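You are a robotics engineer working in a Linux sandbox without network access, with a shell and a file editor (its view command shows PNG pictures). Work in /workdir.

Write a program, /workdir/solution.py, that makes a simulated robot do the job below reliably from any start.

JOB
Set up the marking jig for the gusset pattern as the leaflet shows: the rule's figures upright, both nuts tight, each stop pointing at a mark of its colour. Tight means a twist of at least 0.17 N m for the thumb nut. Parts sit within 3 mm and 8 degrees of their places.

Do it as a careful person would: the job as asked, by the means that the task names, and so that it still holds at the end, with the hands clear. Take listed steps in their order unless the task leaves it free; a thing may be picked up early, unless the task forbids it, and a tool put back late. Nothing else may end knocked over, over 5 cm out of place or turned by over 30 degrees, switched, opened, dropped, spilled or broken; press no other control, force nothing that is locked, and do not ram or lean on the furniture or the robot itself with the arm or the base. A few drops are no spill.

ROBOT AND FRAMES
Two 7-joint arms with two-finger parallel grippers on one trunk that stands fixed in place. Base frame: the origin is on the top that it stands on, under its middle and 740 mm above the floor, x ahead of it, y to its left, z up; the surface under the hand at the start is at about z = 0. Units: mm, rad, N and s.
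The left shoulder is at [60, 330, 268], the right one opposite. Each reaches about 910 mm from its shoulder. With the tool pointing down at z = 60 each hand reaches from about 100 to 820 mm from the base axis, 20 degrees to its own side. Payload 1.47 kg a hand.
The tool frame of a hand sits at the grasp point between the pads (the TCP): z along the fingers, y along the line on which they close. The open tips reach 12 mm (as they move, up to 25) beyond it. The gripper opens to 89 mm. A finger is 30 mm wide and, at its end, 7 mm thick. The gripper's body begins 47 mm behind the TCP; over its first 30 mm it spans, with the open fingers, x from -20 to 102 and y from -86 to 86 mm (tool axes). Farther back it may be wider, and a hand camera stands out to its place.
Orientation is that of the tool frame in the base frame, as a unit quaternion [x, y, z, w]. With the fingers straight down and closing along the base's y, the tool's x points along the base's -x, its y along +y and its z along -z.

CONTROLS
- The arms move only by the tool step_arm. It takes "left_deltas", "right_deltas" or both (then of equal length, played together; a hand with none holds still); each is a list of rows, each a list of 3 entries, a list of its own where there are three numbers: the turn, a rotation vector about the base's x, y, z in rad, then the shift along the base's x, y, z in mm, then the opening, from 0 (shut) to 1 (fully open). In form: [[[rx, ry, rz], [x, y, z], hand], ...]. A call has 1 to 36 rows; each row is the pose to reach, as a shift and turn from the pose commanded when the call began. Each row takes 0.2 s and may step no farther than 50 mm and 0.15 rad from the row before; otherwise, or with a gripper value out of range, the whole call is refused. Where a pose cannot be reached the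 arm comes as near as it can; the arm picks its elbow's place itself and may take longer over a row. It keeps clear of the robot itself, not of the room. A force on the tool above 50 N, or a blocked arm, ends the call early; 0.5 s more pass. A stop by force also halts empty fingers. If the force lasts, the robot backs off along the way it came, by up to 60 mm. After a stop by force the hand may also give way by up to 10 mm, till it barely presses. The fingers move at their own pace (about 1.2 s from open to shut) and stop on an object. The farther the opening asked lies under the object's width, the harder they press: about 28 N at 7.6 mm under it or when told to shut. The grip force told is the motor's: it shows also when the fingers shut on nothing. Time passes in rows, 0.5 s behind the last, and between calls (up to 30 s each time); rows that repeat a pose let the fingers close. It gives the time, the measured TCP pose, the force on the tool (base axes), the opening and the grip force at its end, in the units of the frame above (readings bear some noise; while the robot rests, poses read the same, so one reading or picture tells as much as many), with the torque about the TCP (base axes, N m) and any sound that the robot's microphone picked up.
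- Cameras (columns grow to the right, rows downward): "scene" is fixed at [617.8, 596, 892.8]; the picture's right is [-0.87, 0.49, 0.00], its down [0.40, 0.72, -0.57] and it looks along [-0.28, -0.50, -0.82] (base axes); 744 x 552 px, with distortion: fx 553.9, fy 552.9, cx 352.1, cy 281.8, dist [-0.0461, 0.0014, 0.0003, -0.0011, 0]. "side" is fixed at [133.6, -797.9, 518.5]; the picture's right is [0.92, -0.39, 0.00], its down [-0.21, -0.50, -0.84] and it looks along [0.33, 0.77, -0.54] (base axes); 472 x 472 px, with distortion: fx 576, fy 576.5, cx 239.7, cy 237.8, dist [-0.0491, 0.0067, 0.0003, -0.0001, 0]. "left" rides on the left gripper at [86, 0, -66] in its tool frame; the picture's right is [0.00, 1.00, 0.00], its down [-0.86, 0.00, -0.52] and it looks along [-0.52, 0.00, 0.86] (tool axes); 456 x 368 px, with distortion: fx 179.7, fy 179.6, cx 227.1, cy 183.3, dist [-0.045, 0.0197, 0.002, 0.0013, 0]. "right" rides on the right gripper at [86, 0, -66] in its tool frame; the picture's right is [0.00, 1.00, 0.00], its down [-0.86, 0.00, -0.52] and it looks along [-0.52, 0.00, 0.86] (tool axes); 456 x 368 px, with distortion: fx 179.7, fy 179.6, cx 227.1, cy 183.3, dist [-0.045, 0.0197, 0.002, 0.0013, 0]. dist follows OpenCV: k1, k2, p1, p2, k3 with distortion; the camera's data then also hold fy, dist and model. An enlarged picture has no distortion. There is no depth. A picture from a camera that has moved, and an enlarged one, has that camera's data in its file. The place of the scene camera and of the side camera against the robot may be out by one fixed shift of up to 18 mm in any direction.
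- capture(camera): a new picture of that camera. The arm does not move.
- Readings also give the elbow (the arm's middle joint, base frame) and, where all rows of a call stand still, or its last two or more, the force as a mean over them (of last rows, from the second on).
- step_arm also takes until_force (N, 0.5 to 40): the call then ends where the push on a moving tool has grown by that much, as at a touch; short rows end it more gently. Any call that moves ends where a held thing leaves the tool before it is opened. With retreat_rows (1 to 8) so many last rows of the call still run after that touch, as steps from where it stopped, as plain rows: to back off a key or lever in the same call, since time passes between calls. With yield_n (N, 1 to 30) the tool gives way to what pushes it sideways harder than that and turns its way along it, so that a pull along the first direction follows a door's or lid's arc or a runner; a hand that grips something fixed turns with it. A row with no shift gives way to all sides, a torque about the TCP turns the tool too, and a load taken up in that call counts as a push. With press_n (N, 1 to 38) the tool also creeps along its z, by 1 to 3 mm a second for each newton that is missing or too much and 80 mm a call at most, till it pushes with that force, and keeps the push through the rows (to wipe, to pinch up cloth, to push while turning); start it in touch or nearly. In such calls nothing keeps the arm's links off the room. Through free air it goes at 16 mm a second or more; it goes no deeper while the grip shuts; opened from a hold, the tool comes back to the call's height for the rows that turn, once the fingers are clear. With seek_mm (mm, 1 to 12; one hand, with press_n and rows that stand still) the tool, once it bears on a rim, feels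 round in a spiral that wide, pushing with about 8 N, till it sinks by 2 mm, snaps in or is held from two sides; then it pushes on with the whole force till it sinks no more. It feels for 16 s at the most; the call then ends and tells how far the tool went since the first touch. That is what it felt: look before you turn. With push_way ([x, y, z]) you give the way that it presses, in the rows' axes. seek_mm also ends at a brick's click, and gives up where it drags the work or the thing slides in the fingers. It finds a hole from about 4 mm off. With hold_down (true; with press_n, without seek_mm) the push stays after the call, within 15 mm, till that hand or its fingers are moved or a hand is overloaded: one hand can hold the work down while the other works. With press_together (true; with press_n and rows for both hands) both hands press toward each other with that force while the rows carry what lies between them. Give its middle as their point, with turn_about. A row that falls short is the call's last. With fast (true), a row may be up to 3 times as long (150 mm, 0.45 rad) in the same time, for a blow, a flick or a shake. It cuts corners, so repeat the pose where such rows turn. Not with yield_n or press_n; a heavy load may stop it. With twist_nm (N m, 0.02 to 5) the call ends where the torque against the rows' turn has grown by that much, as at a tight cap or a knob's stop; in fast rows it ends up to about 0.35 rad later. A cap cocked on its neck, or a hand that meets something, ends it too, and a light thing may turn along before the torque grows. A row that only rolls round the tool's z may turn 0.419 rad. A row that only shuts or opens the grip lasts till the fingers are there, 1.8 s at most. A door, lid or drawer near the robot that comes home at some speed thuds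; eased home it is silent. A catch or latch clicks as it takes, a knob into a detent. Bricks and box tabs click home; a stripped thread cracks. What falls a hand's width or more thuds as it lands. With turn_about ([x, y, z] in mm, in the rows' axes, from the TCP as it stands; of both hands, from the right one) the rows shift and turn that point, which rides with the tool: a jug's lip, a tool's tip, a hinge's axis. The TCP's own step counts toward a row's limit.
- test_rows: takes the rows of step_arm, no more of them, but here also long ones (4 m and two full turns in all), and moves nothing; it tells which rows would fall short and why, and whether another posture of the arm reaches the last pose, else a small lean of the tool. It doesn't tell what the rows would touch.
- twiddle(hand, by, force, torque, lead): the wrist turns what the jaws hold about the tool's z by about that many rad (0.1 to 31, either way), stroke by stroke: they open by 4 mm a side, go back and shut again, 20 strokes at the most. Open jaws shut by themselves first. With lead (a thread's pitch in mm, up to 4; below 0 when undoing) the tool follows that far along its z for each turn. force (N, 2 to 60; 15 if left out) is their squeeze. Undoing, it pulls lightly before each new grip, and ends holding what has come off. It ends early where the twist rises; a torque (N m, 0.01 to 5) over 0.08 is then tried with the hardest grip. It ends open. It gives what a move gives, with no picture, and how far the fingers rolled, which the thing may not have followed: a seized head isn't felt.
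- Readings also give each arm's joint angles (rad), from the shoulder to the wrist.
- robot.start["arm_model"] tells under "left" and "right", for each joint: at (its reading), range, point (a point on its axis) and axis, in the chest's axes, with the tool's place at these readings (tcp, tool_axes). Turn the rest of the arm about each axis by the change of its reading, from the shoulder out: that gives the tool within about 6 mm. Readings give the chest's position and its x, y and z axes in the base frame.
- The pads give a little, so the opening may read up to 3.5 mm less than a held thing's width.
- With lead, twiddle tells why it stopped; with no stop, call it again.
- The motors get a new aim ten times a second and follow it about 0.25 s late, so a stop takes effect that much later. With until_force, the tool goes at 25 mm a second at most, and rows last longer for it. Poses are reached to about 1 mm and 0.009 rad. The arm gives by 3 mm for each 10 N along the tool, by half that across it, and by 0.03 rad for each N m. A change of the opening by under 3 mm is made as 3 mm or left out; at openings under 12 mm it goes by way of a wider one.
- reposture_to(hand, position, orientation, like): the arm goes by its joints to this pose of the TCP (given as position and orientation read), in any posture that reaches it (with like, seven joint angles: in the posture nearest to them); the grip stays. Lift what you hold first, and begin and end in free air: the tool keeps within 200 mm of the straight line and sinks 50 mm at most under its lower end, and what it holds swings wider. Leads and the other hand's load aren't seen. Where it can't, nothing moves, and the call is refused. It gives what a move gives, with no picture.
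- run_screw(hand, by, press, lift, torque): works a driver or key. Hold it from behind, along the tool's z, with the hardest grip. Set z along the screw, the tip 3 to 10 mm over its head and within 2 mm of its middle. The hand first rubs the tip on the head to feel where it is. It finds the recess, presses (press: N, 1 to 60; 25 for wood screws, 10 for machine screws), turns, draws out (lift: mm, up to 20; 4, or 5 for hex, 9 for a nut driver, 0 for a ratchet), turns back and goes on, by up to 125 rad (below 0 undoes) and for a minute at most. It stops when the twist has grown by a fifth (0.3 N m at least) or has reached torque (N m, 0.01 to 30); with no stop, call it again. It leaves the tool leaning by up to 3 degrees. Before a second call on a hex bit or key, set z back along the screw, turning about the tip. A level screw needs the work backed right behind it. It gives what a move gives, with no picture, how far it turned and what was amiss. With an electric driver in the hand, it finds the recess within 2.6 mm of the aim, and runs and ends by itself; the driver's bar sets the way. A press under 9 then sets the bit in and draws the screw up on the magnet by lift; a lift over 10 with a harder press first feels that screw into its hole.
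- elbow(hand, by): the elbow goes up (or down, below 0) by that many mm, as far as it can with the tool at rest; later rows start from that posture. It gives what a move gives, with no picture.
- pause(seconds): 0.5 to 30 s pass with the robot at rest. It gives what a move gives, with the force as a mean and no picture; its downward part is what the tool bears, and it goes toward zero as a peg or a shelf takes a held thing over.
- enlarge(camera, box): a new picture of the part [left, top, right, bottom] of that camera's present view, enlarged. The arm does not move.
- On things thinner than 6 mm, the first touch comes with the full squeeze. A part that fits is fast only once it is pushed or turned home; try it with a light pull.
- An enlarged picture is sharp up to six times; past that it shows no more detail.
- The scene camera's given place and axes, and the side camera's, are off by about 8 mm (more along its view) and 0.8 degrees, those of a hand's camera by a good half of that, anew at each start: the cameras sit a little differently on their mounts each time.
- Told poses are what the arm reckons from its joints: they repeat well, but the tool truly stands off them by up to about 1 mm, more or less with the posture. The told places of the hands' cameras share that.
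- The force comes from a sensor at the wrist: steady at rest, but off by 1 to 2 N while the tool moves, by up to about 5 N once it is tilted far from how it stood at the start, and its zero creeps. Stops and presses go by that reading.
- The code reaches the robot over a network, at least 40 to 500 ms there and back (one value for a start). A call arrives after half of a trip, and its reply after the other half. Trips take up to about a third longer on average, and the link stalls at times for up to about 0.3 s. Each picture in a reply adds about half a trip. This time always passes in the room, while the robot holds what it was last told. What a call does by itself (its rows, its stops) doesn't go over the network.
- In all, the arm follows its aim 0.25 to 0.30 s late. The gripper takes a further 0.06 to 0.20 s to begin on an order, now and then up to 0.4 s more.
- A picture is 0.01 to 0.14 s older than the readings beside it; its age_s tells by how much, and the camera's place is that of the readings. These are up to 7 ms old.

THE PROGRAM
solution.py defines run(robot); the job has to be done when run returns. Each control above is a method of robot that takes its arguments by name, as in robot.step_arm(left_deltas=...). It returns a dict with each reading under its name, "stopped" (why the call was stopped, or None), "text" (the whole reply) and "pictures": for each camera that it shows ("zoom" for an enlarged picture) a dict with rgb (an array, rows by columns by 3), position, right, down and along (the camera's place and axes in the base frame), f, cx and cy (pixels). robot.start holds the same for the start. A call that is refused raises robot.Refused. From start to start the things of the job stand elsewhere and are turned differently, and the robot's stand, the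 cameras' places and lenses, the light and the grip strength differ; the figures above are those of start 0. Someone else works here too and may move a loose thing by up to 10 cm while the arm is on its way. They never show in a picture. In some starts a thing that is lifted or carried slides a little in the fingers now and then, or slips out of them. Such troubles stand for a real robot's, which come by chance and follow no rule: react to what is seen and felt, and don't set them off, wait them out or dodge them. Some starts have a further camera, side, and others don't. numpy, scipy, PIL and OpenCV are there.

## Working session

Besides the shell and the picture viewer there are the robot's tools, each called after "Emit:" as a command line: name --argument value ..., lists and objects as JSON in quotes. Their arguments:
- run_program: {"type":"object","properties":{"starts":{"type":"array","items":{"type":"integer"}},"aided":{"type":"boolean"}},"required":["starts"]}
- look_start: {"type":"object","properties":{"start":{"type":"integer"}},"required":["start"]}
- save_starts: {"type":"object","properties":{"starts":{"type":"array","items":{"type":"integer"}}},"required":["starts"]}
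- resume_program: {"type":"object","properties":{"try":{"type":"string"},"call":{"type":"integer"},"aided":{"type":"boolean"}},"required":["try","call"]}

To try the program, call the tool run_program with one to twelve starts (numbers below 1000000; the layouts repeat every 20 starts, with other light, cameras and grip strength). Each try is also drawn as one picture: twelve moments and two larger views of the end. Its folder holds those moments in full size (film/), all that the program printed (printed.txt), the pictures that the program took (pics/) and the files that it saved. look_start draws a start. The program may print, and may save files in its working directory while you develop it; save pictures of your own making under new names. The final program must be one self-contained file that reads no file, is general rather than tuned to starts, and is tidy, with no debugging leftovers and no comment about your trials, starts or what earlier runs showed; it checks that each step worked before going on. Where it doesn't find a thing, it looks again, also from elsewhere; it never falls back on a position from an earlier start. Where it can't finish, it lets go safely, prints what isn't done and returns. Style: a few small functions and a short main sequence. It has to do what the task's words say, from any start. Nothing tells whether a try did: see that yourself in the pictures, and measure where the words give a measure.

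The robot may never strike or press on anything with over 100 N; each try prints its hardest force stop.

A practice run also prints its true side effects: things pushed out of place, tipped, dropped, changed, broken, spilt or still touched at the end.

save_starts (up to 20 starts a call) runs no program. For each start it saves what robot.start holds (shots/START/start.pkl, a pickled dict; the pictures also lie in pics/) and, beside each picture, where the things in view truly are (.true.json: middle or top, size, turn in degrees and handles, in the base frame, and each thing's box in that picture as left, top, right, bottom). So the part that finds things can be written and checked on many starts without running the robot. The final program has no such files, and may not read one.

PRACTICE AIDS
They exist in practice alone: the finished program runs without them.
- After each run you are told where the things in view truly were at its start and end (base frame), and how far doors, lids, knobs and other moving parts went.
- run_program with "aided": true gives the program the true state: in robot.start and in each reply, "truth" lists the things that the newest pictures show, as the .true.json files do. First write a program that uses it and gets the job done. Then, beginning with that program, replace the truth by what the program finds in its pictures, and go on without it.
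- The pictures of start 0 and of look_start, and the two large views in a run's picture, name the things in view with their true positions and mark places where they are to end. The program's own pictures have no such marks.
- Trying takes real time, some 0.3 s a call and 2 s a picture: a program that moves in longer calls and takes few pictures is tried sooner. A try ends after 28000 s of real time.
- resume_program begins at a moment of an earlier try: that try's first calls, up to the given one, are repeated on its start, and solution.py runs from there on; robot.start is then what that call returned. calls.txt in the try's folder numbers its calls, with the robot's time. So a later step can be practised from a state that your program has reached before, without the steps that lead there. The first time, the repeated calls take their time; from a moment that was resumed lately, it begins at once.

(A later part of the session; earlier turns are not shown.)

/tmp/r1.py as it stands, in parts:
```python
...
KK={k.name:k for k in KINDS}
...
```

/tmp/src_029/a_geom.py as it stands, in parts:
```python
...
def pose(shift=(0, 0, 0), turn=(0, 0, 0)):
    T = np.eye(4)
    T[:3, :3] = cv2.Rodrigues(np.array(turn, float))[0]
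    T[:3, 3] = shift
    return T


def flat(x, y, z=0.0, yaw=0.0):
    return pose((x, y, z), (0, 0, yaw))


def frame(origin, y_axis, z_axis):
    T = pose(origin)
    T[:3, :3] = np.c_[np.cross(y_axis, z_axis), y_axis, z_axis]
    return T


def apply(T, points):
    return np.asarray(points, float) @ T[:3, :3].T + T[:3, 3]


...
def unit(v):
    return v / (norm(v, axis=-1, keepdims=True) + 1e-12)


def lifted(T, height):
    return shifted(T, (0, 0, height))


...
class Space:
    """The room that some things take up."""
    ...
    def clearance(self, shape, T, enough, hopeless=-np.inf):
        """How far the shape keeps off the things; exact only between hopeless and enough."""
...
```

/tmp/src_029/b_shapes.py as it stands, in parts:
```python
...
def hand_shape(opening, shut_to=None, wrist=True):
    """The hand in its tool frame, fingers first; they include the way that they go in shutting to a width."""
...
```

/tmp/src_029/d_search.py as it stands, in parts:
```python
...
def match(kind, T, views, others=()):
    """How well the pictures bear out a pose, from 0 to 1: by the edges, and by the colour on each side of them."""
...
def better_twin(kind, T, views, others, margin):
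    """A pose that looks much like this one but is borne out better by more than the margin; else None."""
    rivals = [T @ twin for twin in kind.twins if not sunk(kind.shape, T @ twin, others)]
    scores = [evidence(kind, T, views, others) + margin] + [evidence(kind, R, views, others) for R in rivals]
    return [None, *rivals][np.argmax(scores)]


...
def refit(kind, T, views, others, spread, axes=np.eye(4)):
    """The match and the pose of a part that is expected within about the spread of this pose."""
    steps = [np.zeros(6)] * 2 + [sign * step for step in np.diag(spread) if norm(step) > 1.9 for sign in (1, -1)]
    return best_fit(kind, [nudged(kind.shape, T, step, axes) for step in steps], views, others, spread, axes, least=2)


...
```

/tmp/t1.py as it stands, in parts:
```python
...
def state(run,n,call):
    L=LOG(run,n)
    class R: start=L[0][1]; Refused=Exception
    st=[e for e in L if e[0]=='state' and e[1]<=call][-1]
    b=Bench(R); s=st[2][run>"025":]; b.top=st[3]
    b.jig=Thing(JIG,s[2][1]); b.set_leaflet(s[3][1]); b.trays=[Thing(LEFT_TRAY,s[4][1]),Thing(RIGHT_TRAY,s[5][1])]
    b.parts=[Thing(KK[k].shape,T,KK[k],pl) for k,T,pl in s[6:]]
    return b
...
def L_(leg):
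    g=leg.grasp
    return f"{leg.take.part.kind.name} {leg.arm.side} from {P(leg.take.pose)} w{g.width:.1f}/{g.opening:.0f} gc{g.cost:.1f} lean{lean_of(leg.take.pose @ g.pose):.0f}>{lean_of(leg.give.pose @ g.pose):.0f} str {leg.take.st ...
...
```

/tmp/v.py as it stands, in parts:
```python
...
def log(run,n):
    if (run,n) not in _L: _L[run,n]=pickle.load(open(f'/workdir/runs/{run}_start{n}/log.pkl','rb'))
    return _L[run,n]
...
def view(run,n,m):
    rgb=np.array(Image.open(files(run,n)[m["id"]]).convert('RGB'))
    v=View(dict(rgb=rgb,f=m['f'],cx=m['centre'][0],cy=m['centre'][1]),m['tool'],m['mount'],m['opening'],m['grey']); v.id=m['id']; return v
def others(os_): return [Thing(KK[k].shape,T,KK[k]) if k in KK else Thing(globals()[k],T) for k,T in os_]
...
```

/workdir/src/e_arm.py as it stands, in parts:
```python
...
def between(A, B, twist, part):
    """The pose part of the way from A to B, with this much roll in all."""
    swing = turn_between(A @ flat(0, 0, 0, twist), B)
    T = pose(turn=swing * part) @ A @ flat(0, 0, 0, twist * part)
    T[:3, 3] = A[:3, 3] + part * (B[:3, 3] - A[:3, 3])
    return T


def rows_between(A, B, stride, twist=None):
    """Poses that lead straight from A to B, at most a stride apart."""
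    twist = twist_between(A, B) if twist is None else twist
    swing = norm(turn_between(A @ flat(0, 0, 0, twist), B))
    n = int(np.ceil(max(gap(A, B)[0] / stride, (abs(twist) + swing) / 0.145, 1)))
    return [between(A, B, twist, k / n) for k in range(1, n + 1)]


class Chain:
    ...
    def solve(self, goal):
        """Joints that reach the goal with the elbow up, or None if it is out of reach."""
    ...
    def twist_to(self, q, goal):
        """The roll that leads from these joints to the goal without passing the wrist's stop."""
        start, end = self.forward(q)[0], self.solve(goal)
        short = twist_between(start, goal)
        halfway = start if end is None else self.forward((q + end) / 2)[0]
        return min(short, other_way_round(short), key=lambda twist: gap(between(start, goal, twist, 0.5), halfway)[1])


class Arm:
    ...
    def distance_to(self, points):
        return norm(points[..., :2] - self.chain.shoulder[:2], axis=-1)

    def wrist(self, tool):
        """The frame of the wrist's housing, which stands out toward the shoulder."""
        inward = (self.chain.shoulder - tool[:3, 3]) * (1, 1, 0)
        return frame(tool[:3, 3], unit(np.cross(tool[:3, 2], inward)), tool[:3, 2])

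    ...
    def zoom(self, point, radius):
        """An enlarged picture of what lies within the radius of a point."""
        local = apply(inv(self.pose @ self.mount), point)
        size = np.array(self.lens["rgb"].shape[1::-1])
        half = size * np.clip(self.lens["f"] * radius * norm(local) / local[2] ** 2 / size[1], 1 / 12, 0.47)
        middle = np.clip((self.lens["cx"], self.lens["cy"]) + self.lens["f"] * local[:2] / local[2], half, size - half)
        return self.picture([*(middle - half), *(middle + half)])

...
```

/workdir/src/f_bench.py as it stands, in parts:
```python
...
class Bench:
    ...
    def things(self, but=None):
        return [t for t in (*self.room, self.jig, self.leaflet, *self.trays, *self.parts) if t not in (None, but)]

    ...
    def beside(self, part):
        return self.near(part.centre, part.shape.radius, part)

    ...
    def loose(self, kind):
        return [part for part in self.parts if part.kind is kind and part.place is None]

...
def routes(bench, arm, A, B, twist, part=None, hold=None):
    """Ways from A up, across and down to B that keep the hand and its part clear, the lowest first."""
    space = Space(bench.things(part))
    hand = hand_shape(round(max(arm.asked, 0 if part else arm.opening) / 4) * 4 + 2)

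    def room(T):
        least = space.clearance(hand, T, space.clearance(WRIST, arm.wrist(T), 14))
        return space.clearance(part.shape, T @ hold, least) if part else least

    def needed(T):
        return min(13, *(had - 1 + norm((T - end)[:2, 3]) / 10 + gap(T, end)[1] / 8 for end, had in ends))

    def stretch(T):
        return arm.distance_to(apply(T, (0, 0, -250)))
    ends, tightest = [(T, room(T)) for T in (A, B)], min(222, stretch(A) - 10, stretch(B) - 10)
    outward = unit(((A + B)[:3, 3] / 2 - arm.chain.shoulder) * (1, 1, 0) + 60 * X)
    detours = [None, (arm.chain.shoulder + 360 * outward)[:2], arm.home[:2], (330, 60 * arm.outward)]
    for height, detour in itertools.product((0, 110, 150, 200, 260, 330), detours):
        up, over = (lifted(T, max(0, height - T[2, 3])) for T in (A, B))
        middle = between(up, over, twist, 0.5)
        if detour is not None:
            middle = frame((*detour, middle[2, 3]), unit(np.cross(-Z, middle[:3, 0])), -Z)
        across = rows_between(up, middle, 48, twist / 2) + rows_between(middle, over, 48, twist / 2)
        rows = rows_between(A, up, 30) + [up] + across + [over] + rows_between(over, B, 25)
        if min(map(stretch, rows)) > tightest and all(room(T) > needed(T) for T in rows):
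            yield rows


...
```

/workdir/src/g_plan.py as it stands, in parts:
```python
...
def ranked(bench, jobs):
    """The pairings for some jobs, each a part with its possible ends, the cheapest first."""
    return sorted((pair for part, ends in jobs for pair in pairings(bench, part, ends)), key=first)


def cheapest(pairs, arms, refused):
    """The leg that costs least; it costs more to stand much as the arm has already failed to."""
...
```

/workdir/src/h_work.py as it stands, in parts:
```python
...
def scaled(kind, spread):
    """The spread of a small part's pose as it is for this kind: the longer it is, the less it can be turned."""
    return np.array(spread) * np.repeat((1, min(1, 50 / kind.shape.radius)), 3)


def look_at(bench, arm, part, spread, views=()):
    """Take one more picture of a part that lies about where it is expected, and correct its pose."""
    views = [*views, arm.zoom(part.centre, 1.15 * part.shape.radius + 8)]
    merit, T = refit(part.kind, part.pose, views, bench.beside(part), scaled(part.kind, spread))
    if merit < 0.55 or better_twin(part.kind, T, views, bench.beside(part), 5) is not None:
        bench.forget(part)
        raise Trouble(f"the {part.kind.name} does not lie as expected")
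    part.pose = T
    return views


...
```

```bash
cd /workdir; export OMP_NUM_THREADS=1 OPENBLAS_NUM_THREADS=1; tail -32 runs/031_start93/dev.txt | cut -c1-170
cat /tmp/pl.py - > /tmp/t1.py <<'E'
b=state('029',93,1370)
p=b.loose(PENCIL)[0]; place=flat(172,-45,6); goal=b.jig.pose@place
seats=[End(goal@t,0,place=place@t) for t in PENCIL.turns]
pairs=ranked(b,[(p,seats)])
for k in range(3):
    leg=cheapest(pairs,b.arms[:1],[]); arm=leg.arm; arm.asked=leg.grasp.opening
    take,give=leg.take.pose@leg.grasp.pose, leg.give.pose@leg.grasp.pose
    A,B=lifted(take,RISE),lifted(give,PENCIL.entry+HOVER); tw=arm.chain.twist_to(arm.chain.solve(take),B)
    hold=inv(leg.grasp.pose); space=Space(b.things(p)); hand=hand_shape(20)
    print(L_(leg), round(tw,2), len(list(routes(b,arm,A,B,tw,p,hold))))
    for det in (None,(330,60),arm.home[:2]):
        middle=between(A,B,tw,.5)
        if det is not None: middle=frame((*det, middle[2, 3]), unit(np.cross(-Z, middle[:3, 0])), -Z)
        rows=[A]+rows_between(A,middle,48,tw/2)
        print('   ',[(round(arm.distance_to(apply(T,(0,0,-250)))),round(space.clearance(hand,T,14)),round(space.clearance(WRIST,arm.wrist(T),14)),round(space.clearance(p.shape,T@hold,14))) for T in rows])
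    leg.take.strains[arm]=np.inf
E
python /tmp/t1.py
```

```text
[ 215    301]    test right 34 row 27, 28, 29, 30, 31, 32, 33, 34 (row 27: the arm would meet the other arm; short by 8.0 mm and 0.035 rad; no clear posture reac
[ 216    301]    test right 34 row 28, 29, 30, 31, 32, 33, 34 (row 28: the arm would meet the other arm; short by 18.0 mm and 0.052 rad; no clear posture reaches
[ 217    301]    test right 34 row 28, 29, 30, 31, 32, 33, 34 (row 28: the arm would meet the other arm; short by 33.0 mm and 0.122 rad; no clear posture reaches
[ 218    301]    test right 34 row 27, 28, 29, 30, 31, 32, 33, 34 (row 27: the arm would meet the other arm; short by 8.0 mm and 0.035 rad; no clear posture reac
[ 219    301]    test right 32 row 20, 21, 22, 23, 24, 25, 26, 27, 28, 29, 30, 31, 32 (row 20: joint 7 at its end (1 is at the shoulder); short by 42.0 mm and 0.
[ 220    301]    test right 34 row 19, 20, 21, 22, 23, 24, 25, 26, 27, 28, 29, 30, 31, 32, 33, 34 (row 19: the arm would meet the robot's body; short by 20.0 mm 
[ 226    312]    elbow left q[-0.3 -0.5 -0.5  2.3 -0.2  1.3  0.2] [-37.2 323.9 549.1]
[ 235    324]    elbow right q[-0.3 -0.5 -0.5  2.3 -0.2  1.3  0.2] [ -35.1 -324.   550.1]
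[ 236    324]    test right 29 row 24, 25, 26, 27, 28, 29 (row 24: the arm would meet the other arm; short by 43.0 mm and 0.052 rad; no clear posture reaches the
[ 237    324]    test right 28 row 23, 24, 25, 26, 27, 28 (row 23: the arm would meet the other arm; short by 43.0 mm and 0.052 rad; no clear posture reaches the
[ 238    324]    test right 29 row 24, 25, 26, 27, 28, 29 (row 24: the arm would meet the other arm; short by 39.0 mm and 0.052 rad; no clear posture reaches the
[ 239    324]    test right 29 row 24, 25, 26, 27, 28, 29 (row 24: the arm would meet the other arm; short by 43.0 mm and 0.052 rad; no clear posture reaches the
[ 245    334]    elbow left q[-0.3 -0.5 -0.5  2.3 -0.2  1.3  0.2] [-34.1 323.2 550. ]
[ 247    334] LEG pencil left from [115.2 435.4   5.6] yaw-120.5 up0.0 w7.4/18 gc-0.0 lean40>40 str 0.5 0.0 tight 0.3 0.0 SEAT [255.3  -2.3   6. ] yaw135.0 up0.0 13.0s
[ 250    339]    see pencil m0.87 d[-0.3 -0.3 -0.1] a0.0 [114.9 435.1   5.4] yaw-120.5 up0.0 | err [ 0.9 -1.  -1.6] tyaw -88.0 ttilt 0
[ 252    343]    see pencil m0.87 d[-0.6 -0.6 -0.1] a0.1 [114.3 434.4   5.4] yaw-120.6 up0.1 | err [ 0.2 -1.6 -1.6] tyaw -88.0 ttilt 0
[ 254    349]    grip -0.6 -> 8.1 27.8N F[ 0.   0.3 -0.1] at [117.6 440.1  83.4] q[-0.4 -0.3 -0.7  2.8 -0.2  1.3  0.2]
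[ 258    358]    see pencil m0.84 d[-1.7  1.4  0.9] a0.8 [253.2   0.3  57.3] yaw135.4 up1.0 | err [-2.1  1.7 -1.7] tyaw 167.0 ttilt 0
[ 259    358]    jig d[-0.6  0.5 -0.1] a0.06
[ 261    361]    see pencil m0.86 d[-0.1 -0.   0.4] a0.2 [254.2  -1.9  38.4] yaw134.7 up0.1 | err [-1.7  1.3 -0.6] tyaw 167.0 ttilt 1
[ 262    361]    jig d[0.2 0.2 0.1] a0.02
[ 263    364]    stop step_arm left stopped in row 8 (left hand): the force on the tool changed by as much as was asked; the commanded pose now li [260.1, -7.1, 107.4] [-
[ 264    365]    feel short 26.0 at [260.1  -7.1 107.5] F[-0.5  0.8 -0.3]
[ 265    367]    stop step_arm left stopped in row 3 (left hand): the force on the tool changed by as much as was asked; the commanded pose now li [260.2, -7.2, 107.6] [-
[ 266    368]    feel short 26.1 at [260.2  -7.2 107.6] F[-0.4  0.6  0.2]
[ 267    370]    stop step_arm left stopped in row 4 (left hand): the force on the tool changed by as much as was asked; the commanded pose now li [260.2, -7.1, 107.5] [-
[ 268    371]    feel short 26.0 at [260.2  -7.2 107.5] F[-0.7  0.9  0.1]
[ 269    376]    stop step_arm left stopped in row 1 (left hand): it sank and bears again, or is held from two sides; the commanded pose is now th [259.5, -6.8, 81.8] [-0
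[ 271    378]    SEEK [259.6  -6.9  81.8] F[-0.4  0.  -0.4]
[ 272    379]    grip 18.4 -> 18.9 0.1N F[-0.3  0.2 -0.5] at [259.6  -6.9  81.8] q[ 0.5  0.6  0.5  1.8 -0.1  1.5  0.3]
[ 275    383]    see pencil m0.79 d[-0.5 -0.1 -0.3] a0.2 [254.2  -1.5   5.8] yaw134.9 up0.2 | err [-0.6  0.3 -0.2] tyaw 167.0 ttilt 0
[ 275    383] PLACED pencil off 0.5
pencil left from [114.9 435.2   5.3] yaw-113 up0 w7.4/18 gc-0.0 lean30>30 str 0.9 0.0 tight 0.3 0.0 SEAT [254.9  -1.5   5.9] yaw180 up0 1.04 0
    [(248, 14, 14, 14), (218, 14, 14, 14), (196, 7, 14, 14), (185, 9, 14, 14), (187, 14, 14, 14), (201, 14, 14, 14), (225, 14, 14, 14)]
    [(248, 14, 14, 14), (215, 14, 14, 14), (189, 14, 14, 14), (175, 14, 14, 14), (176, 14, 14, 14), (191, 14, 14, 14), (218, 14, 14, 14), (253, 14, 14, 14), (293, 14, 14, 14), (336, 14, 14, 14), (382, 14, 14, 14)]
    [(248, 14, 14, 14), (225, 14, 14, 14), (209, 14, 14, 14), (202, 14, 14, 14), (205, 14, 14, 14), (218, 14, 14, 14), (238, 14, 14, 14), (266, 14, 14, 14), (297, 14, 14, 14)]
pencil left from [114.9 435.2   5.3] yaw-128 up0 w7.4/18 gc-0.0 lean30>30 str 1.0 0.0 tight 0.4 0.0 SEAT [254.9  -1.5   5.9] yaw180 up0 0.8 0
    [(247, 14, 14, 14), (218, 14, 14, 14), (201, 8, 14, 14), (200, 14, 14, 14), (213, 14, 14, 14), (240, 14, 14, 14)]
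    [(247, 14, 14, 14), (219, 14, 14, 14), (199, 14, 14, 14), (189, 14, 14, 14), (192, 14, 14, 14), (207, 14, 14, 14), (232, 14, 14, 14), (263, 14, 14, 14), (300, 14, 14, 14), (340, 14, 14, 14), (382, 14, 14, 14)]
    [(247, 14, 14, 14), (227, 14, 14, 14), (215, 14, 14, 14), (214, 14, 14, 14), (222, 14, 14, 14), (240, 14, 14, 14), (266, 14, 14, 14), (297, 14, 14, 14)]
pencil left from [114.9 435.2   5.3] yaw-98 up0 w7.4/18 gc-0.0 lean30>30 str 1.1 0.0 tight 0.4 0.0 SEAT [254.9  -1.5   5.9] yaw180 up0 1.29 0
    [(245, 14, 14, 14), (215, 14, 14, 14), (191, 7, 14, 14), (174, 2, 14, 14), (166, 0, 14, 14), (170, 11, 14, 14), (185, 14, 14, 14), (208, 14, 14, 14)]
    [(245, 14, 14, 14), (207, 14, 14, 14), (176, 13, 14, 14), (158, 14, 10, 14), (157, 14, 5, 14), (174, 14, 14, 14), (204, 14, 14, 14), (243, 14, 14, 14), (286, 14, 14, 14), (333, 14, 14, 14), (382, 14, 14, 14)]
    [(245, 14, 14, 14), (220, 14, 14, 14), (201, 14, 14, 14), (190, 14, 14, 14), (188, 14, 14, 14), (196, 14, 14, 14), (213, 14, 14, 14), (236, 14, 14, 14), (265, 14, 14, 14), (297, 14, 14, 14)]
```

```bash
cd /workdir; export OMP_NUM_THREADS=1 OPENBLAS_NUM_THREADS=1
python - <<'E'
import sys; sys.path.insert(0,'/tmp'); from sub import sub
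sub('f_bench.py','''    detours = [None, (arm.chain.shoulder + 360 * outward)[:2], arm.home[:2], (330, 60 * arm.outward)]
''','''    detours = [None, (arm.chain.shoulder + 360 * outward)[:2], *((350, y * arm.outward) for y in (230, 60, 450))]
''')
E
cat /tmp/pl.py - > /tmp/t1.py <<'E'
b=state('029',93,1370)
p=b.loose(PENCIL)[0]; place=flat(172,-45,6); goal=b.jig.pose@place
seats=[End(goal@t,0,place=place@t) for t in PENCIL.turns]
pairs=ranked(b,[(p,seats)])
for k in range(10):
    leg=cheapest(pairs,b.arms[:1],[]); arm=leg.arm; arm.asked=leg.grasp.opening
    take,give=leg.take.pose@leg.grasp.pose, leg.give.pose@leg.grasp.pose
    A,B=lifted(take,RISE),lifted(give,PENCIL.entry+HOVER); tw=arm.chain.twist_to(arm.chain.solve(take),B)
    hold=inv(leg.grasp.pose)
    print(L_(leg), round(tw,2), len(list(routes(b,arm,A,B,tw,p,hold))))
    leg.take.strains[arm]=np.inf
E
python /tmp/t1.py; for n in 82 90 91 94 89; do echo == $n; /tmp/g.sh 029 $n 0 3000 200 | grep -B3 "TROUBLE" | cut -c1-180; done
```

```text
pencil left from [114.9 435.2   5.3] yaw-113 up0 w7.4/18 gc-0.0 lean30>30 str 0.9 0.0 tight 0.3 0.0 SEAT [254.9  -1.5   5.9] yaw180 up0 1.04 4
pencil left from [114.9 435.2   5.3] yaw-128 up0 w7.4/18 gc-0.0 lean30>30 str 1.0 0.0 tight 0.4 0.0 SEAT [254.9  -1.5   5.9] yaw180 up0 0.8 4
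pencil left from [114.9 435.2   5.3] yaw-98 up0 w7.4/18 gc-0.0 lean30>30 str 1.1 0.0 tight 0.4 0.0 SEAT [254.9  -1.5   5.9] yaw180 up0 1.29 4
pencil left from [114.9 435.2   5.3] yaw-143 up0 w7.4/18 gc-0.0 lean30>30 str 1.3 0.0 tight 0.3 0.0 SEAT [254.9  -1.5   5.9] yaw180 up0 0.56 8
pencil left from [114.9 435.2   5.3] yaw-83 up0 w7.4/18 gc-0.0 lean30>30 str 1.6 0.0 tight 0.3 0.0 SEAT [254.9  -1.5   5.9] yaw180 up0 1.55 4
pencil left from [114.9 435.2   5.3] yaw-113 up0 w7.4/18 gc-0.0 lean40>40 str 0.4 0.0 tight 0.3 0.0 SEAT [254.9  -1.5   5.9] yaw180 up0 0.94 8
pencil left from [114.9 435.2   5.3] yaw-143 up0 w7.4/18 gc-0.0 lean40>40 str 0.5 0.0 tight 0.3 0.0 SEAT [254.9  -1.5   5.9] yaw180 up0 0.5 18
pencil left from [114.9 435.2   5.3] yaw-128 up0 w7.4/18 gc-0.0 lean40>40 str 0.4 0.0 tight 0.4 0.0 SEAT [254.9  -1.5   5.9] yaw180 up0 0.71 14
pencil left from [114.9 435.2   5.3] yaw-83 up0 w7.4/18 gc-0.0 lean40>40 str 0.5 0.0 tight 0.3 0.0 SEAT [254.9  -1.5   5.9] yaw180 up0 1.42 4
pencil left from [114.9 435.2   5.3] yaw-98 up0 w7.4/18 gc-0.0 lean40>40 str 0.4 0.0 tight 0.4 0.0 SEAT [254.9  -1.5   5.9] yaw180 up0 1.17 4
== 82
[8 22] PLAY failed left [4.2 8. ] q[3.01 0.67 -3.06 2.19 0.05 1.62 -3.06]
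[8 22] TROUBLE in go the left hand was stopped on its way
--
[316 643] test right 35 row 22, 23, 24, 27, 28, 29, 30, 31, 32, 33, 34, 35 (row 22: the arm would meet the other arm; short by 19.0 mm and 0.035 rad; anot
[317 643] test right 29 row 16, 17, 18, 21, 22, 23, 24, 25, 26, 27, 28, 29 (row 16: the arm would meet the other arm; short by 19.0 mm and 0.052 rad; anot
[318 643] REFUSED test_rows -7.070350697631441 is not a number from -6.98132 to 6.98132
[318 643] TROUBLE in plan_strokes the robot refused: -7.070350697631441 is not a number from -6.98132 to 6.98132
--
[846 1609] LEG try square right from [225.7 -220.4 7.1] yaw-81.4 up1.3 w13.2/24 gc0.3 lean10>10 str 1.0 0.0 tight 0.3 0.1 SEAT [307. 182.9 19.7] yaw154.6 up0.1 1.3s
[849 1615] see try square m0.86 d[0.6 -0.8 -0.4] a0.2 [226.3 -221.2 6.7] yaw-81.5 up1.4 | err [0.4 0.8 -0.9] tyaw -81.0 tt 0
[851 1619] see try square m0.51 d[0. -0. -0.1] a0.6 [226.4 -221.2 6.6] yaw-80.9 up1.3 
[851 1619] TROUBLE in take the try square does not lie as expected
== 90
[634 1264] grip 7.6 -> 16.0 19.0N F[-0.5 -1.8 1.8] at [544.6 -265.2 28.7] q[1. 0.9 -0.6 1.8 -0.4 1.2 2.3]
[635 1266] stop step_arm right stopped in row 9 (right hand): the held thing left the tool; the commanded pose is now the measured one [545.0, -264.1, 74.1] [-0.8, -2.2, 1.1] 
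[636 1267] feel short 1.0 at [544.9 -264.2 74. ] F[-0.5 -2.2 1.3]
[636 1267] TROUBLE in take the blue stop did not come up
--
[716 1391] LEG blue stop left from [261.9 24.3 7.4] yaw54.8 up89.8 w19.5/30 gc1.7 lean40>50 str 0.1 0.2 tight 1.7 0.0 REST [544. -275.5 12. ] yaw0.0 up0.0 9.0s
[719 1396] see blue stop m0.92 d[-0.7 -0. 0.3] a0.2 [261.2 24.3 7.7] yaw78.8 up89.9 | err [-0.8 -0.2 -0.3] tyaw 11.0 tt 90
[721 1400] see blue stop m0.51 d[-1.1 -0.1 -0.8] a0.2 [260.2 24.2 6.9] yaw113.9 up90.1 
[721 1400] TROUBLE in take the blue stop does not lie as expected
--
[919 1696] jig d[0.1 0.1 -0.1] a0.01
[922 1704] grip 18.4 -> 18.8 0.1N F[-0.3 0.9 -0.9] at [127.2 222.6 84.8] q[1. 0.5 0.3 2. 0.9 0.8 -2. ]
[925 1708] see pencil m0.55 d[0. -0.9 0. ] a0.5 [120.9 225.9 6.4] yaw-29.1 up0.4 | err [-0.2 0.3 0.4] tyaw -18.0 tt 0
[925 1708] TROUBLE in move the pencil does not lie as expected
== 91
== 94
[300 583] LEG nut right from [2.635e+02 4.040e+01 1.000e-01] yaw150.0 up0.3 w24.0/35 gc-0.0 lean0>0 str 0.1 0.1 tight 0.3 0.0 SEAT [165. 167.2 29.1] yaw175.2 up0.0 1.1s
[303 590] see nut m0.78 d[0.1 -0.6 -0.3] a0.0 [2.636e+02 3.990e+01 -2.000e-01] yaw150.0 up0.3 | err [0.6 -1.1 -0.2] tyaw 95.0 tt 0
[305 594] see nut m0.40 d[-0.1 0. -0.2] a0.0 [263.5 39.9 -0.4] yaw150.0 up0.3 
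[305 594] TROUBLE in take the nut does not lie as expected
== 89
[247 586] LEG nut left from [406.1 309.2 5.9] yaw177.3 up0.0 w24.0/35 gc0.8 lean0>0 str 0.0 0.0 tight 0.6 0.0 SEAT [461.6 126.1 29.3] yaw77.9 up0.0 0.5s
[250 592] see nut m0.93 d[-0.7 0.2 0.3] a0.1 [405.4 309.4 6.2] yaw177.3 up0.1 | err [0.4 -0.6 -0.8] tyaw 84.0 tt 0
[252 596] see nut m0.48 d[0. -0. 0.1] a3.1 [405.5 309.4 6.3] yaw174.2 up0.2 
[252 596] TROUBLE in take the nut does not lie as expected
```

```bash
cd /workdir; export OMP_NUM_THREADS=1; python /tmp/v.py 029:82:851 029:90:721 029:94:305 029:89:252 029:90:925
```

```text
Traceback (most recent call last):
  File "/tmp/v.py", line 26, in <module>
    v=view(run,int(n),m); ims+=[draw(v,[(KK[e[2]].shape,e[-1][1])],f'{n}:{c} {e[-1][0]:.2f}'),classes(v)]
  File "/tmp/v.py", line 15, in view
    rgb=np.array(Image.open(files(run,n)[m["id"]]).convert('RGB'))
                            ~~~~~~~~~~~~^^^^^^^^^
KeyError: 851
```

View /tmp/m.png

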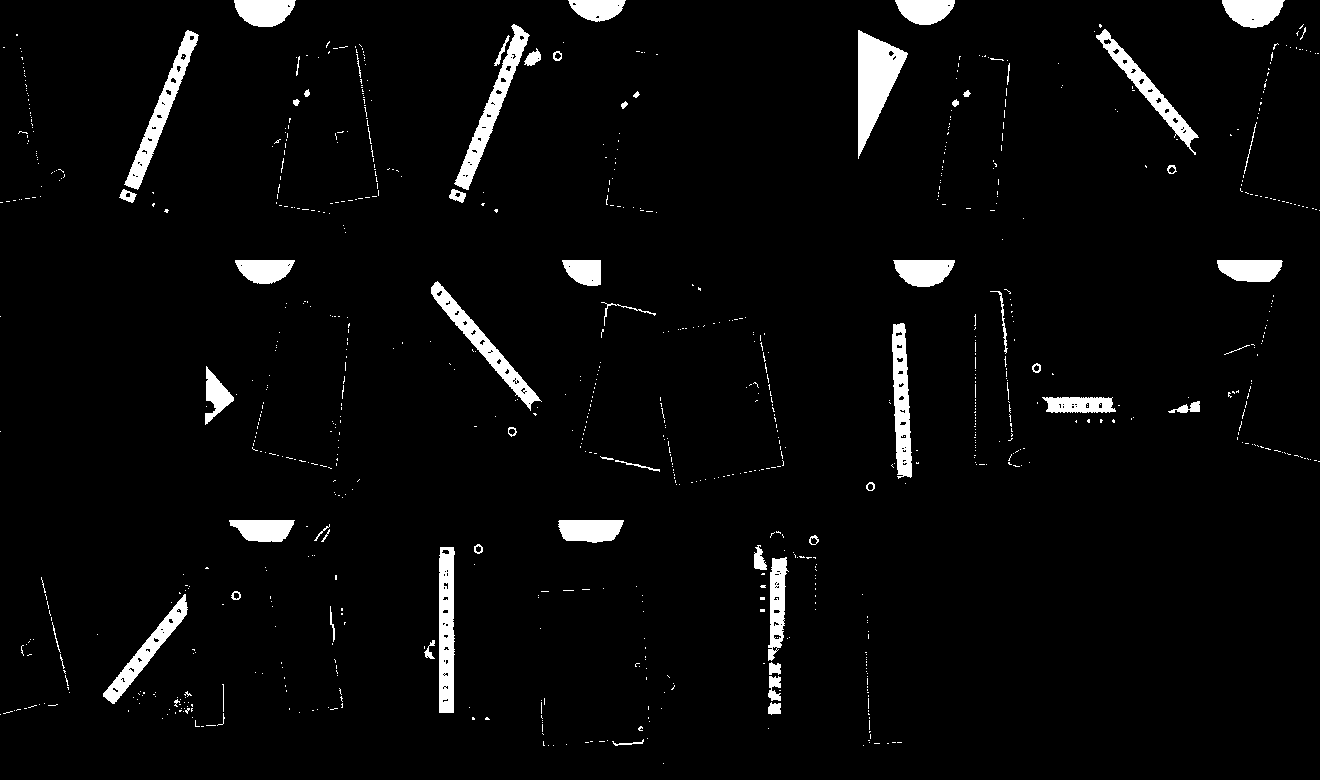

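```bash
cd /workdir; cat /tmp/v.py; ls runs/029_start82/pics | sed -n '1,3p;$p'; ls runs/029_start82/pics | wc -l;  grep -c enlarge runs/029_start82/calls.txt; ls runs/029_start82/pics | grep png | tail -70 | tr '\n' ' '; df -h /workdir | tail -1
```

```text
# v.py RUN:START:CALL ...  -> draws the last view of the refit/locate logged at that call (raw + overlay + colour classes)
exec(open('/tmp/r1.py').read().rsplit("if __name__",1)[0])
from PIL import Image
_L={}
def log(run,n):
    if (run,n) not in _L: _L[run,n]=pickle.load(open(f'/workdir/runs/{run}_start{n}/log.pkl','rb'))
    return _L[run,n]
import glob
@functools.cache
def files(run,n):
    d=f'/workdir/runs/{run}_start{n}'
    ids=[int(l.split()[0]) for l in open(d+'/calls.txt') if 'enlarge' in l]
    return dict(zip(ids,sorted(glob.glob(d+'/pics/*_zoom.png'),key=lambda f:int(os.path.basename(f).split('_')[0]))))
def view(run,n,m):
    rgb=np.array(Image.open(files(run,n)[m["id"]]).convert('RGB'))
    v=View(dict(rgb=rgb,f=m['f'],cx=m['centre'][0],cy=m['centre'][1]),m['tool'],m['mount'],m['opening'],m['grey']); v.id=m['id']; return v
def others(os_): return [Thing(KK[k].shape,T,KK[k]) if k in KK else Thing(globals()[k],T) for k,T in os_]
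PAL=dict(table=(70,90,130),pale=(200,200,200),cream=(255,245,190),wood=(170,130,90),dark=(30,30,30),brown=(100,50,20),red=(255,0,0),gold=(255,200,0),blue=(0,0,255),green=(0,200,0))
def classes(v): return np.array([PAL[n] for n in NAMES],'u1')[v.shades]
def entry(run,n,c,k=0): return [e for e in log(run,n) if e[0] in('refit','locate') and e[1]==c][k]
if __name__=='__main__':
    ims=[]
    for a in sys.argv[1:]:
        run,n,c,*k=a.split(':'); e=entry(run,int(n),int(c),int(k[0]) if k else 0)
        for m in e[4][-(int(k[1]) if len(k)>1 else 1):]:
            v=view(run,int(n),m); ims+=[draw(v,[(KK[e[2]].shape,e[-1][1])],f'{n}:{c} {e[-1][0]:.2f}'),classes(v)]
    sheet(ims,4,0.8)
000_left.json
000_left.png
000_right.json
998_zoom.png
690
341
753_zoom.png 754_zoom.png 759_zoom.png 764_zoom.png 766_zoom.png 772_zoom.png 773_zoom.png 775_zoom.png 776_zoom.png 778_zoom.png 779_zoom.png 784_zoom.png 789_zoom.png 791_zoom.png 798_zoom.png 800_zoom.png 802_zoom.png 804_zoom.png 810_zoom.png 822_zoom.png 824_zoom.png 830_zoom.png 831_zoom.png 833_zoom.png 834_zoom.png 848_zoom.png 859_zoom.png 861_zoom.png 867_zoom.png 868_zoom.png 870_zoom.png 871_zoom.png 876_zoom.png 881_zoom.png 883_zoom.png 890_zoom.png 891_zoom.png 893_zoom.png 894_zoom.png 899_zoom.png 904_zoom.png 906_zoom.png 912_zoom.png 913_zoom.png 916_zoom.png 917_zoom.png 920_zoom.png 921_zoom.png 932_zoom.png 934_zoom.png 941_zoom.png 942_zoom.png 944_zoom.png 945_zoom.png 947_zoom.png 948_zoom.png 957_zoom.png 962_zoom.png 964_zoom.png 970_zoom.png 971_zoom.png 973_zoom.png 974_zoom.png 981_zoom.png 986_zoom.png 988_zoom.png 994_zoom.png 995_zoom.png 997_zoom.png 998_zoom.png /dev/vda        252G  6.8G   75G   9% /
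```

```bash
cd /workdir; export OMP_NUM_THREADS=1; sed -n '846,852p' runs/029_start82/calls.txt; sed -i 's/files(run,n)\[m\["id"\]\]/files(run,n).get(m["id"]) or files(run,n)[m["id"]-1]/' /tmp/v.py; python /tmp/v.py 029:82:851 029:90:721 029:94:305 029:89:252 029:90:925
```

```text
846 1611.1 s test_rows
847 1614.8 s step_arm
848 1614.9 s enlarge
849 1618.8 s step_arm
850 1618.9 s enlarge
851 1620.2 s step_arm
852 1622.5 s step_arm
```

View /tmp/m.png

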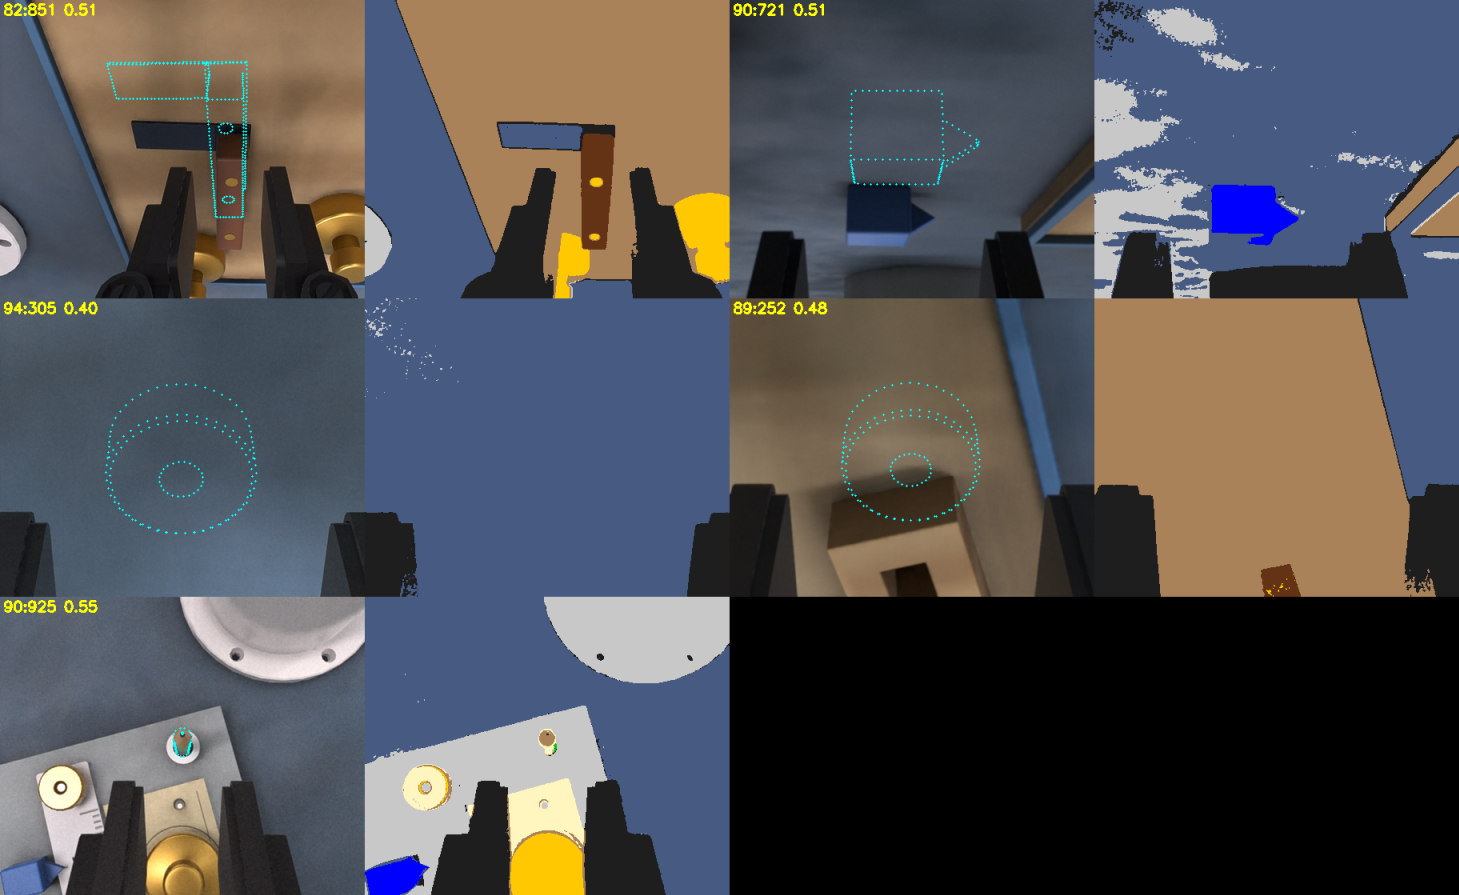

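```bash
cd /workdir; export OMP_NUM_THREADS=1 OPENBLAS_NUM_THREADS=1; cat > /tmp/t2.py <<'E'
exec(open('/tmp/v.py').read().split("if __name__=='__main__'")[0])
out=[]
for n in (80,81,83,87,89,90,91,93,94,95):
    for e in log('029',n):
        if e[0]=='refit' and len(e[4])==2 and e[7] is None and e[4][0]['id']==e[4][1]['id']-2:
            v=view('029',n,e[4][-1])
            out.append((round(match(KK[e[2]],e[-1][1],[v],others(e[5])),2),round(e[-1][0],2),e[2],n,e[1]))
out.sort(); print(len(out)); print(*out[:14],sep='\n')
E
python /tmp/t2.py
```

```text
217
(np.float64(0.0), np.float64(0.4), 'nut', 94, 305)
(np.float64(0.0), np.float64(0.48), 'nut', 89, 252)
(np.float64(0.0), np.float64(0.51), 'blue stop', 90, 721)
(np.float64(0.62), np.float64(0.8), 'blue stop', 89, 655)
(np.float64(0.67), np.float64(0.75), 'pencil', 90, 903)
(np.float64(0.72), np.float64(0.73), 'nut', 91, 429)
(np.float64(0.73), np.float64(0.73), 'nut', 83, 328)
(np.float64(0.74), np.float64(0.82), 'rule', 93, 141)
(np.float64(0.75), np.float64(0.85), 'blue stop', 90, 779)
(np.float64(0.77), np.float64(0.79), 'try square', 80, 643)
(np.float64(0.77), np.float64(0.86), 'blue stop', 83, 860)
(np.float64(0.78), np.float64(0.82), 'fence', 94, 481)
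(np.float64(0.8), np.float64(0.79), 'nut', 89, 169)
(np.float64(0.8), np.float64(0.82), 'try square', 90, 831)
```

```bash
cd /workdir; python - <<'E'
import sys; sys.path.insert(0,'/tmp'); from sub import sub
sub('h_work.py','''    views = [*views, arm.zoom(part.centre, 1.15 * part.shape.radius + 8)]
    merit, T = refit(part.kind, part.pose, views, bench.beside(part), scaled(part.kind, spread))
    if merit < 0.55 or better_twin(part.kind, T, views, bench.beside(part), 5) is not None:
''','''    views, others = [*views, arm.zoom(part.centre, 1.15 * part.shape.radius + 8)], bench.beside(part)
    merit, T = refit(part.kind, part.pose, views, others, scaled(part.kind, spread))
    merit = min(merit, match(part.kind, T, views[-1:], others))
    if merit < 0.55 or better_twin(part.kind, T, views, others, 5) is not None:
''')
E
awk 'length>120{print FILENAME": "FNR}' src/[a-h]*.py; cat src/*.py > solution.py; python -m pyflakes solution.py 2>&1 | head; rm -rf /tmp/src_032; cp -r src /tmp/src_032
```

```text
python3.13: No module named pyflakes
```

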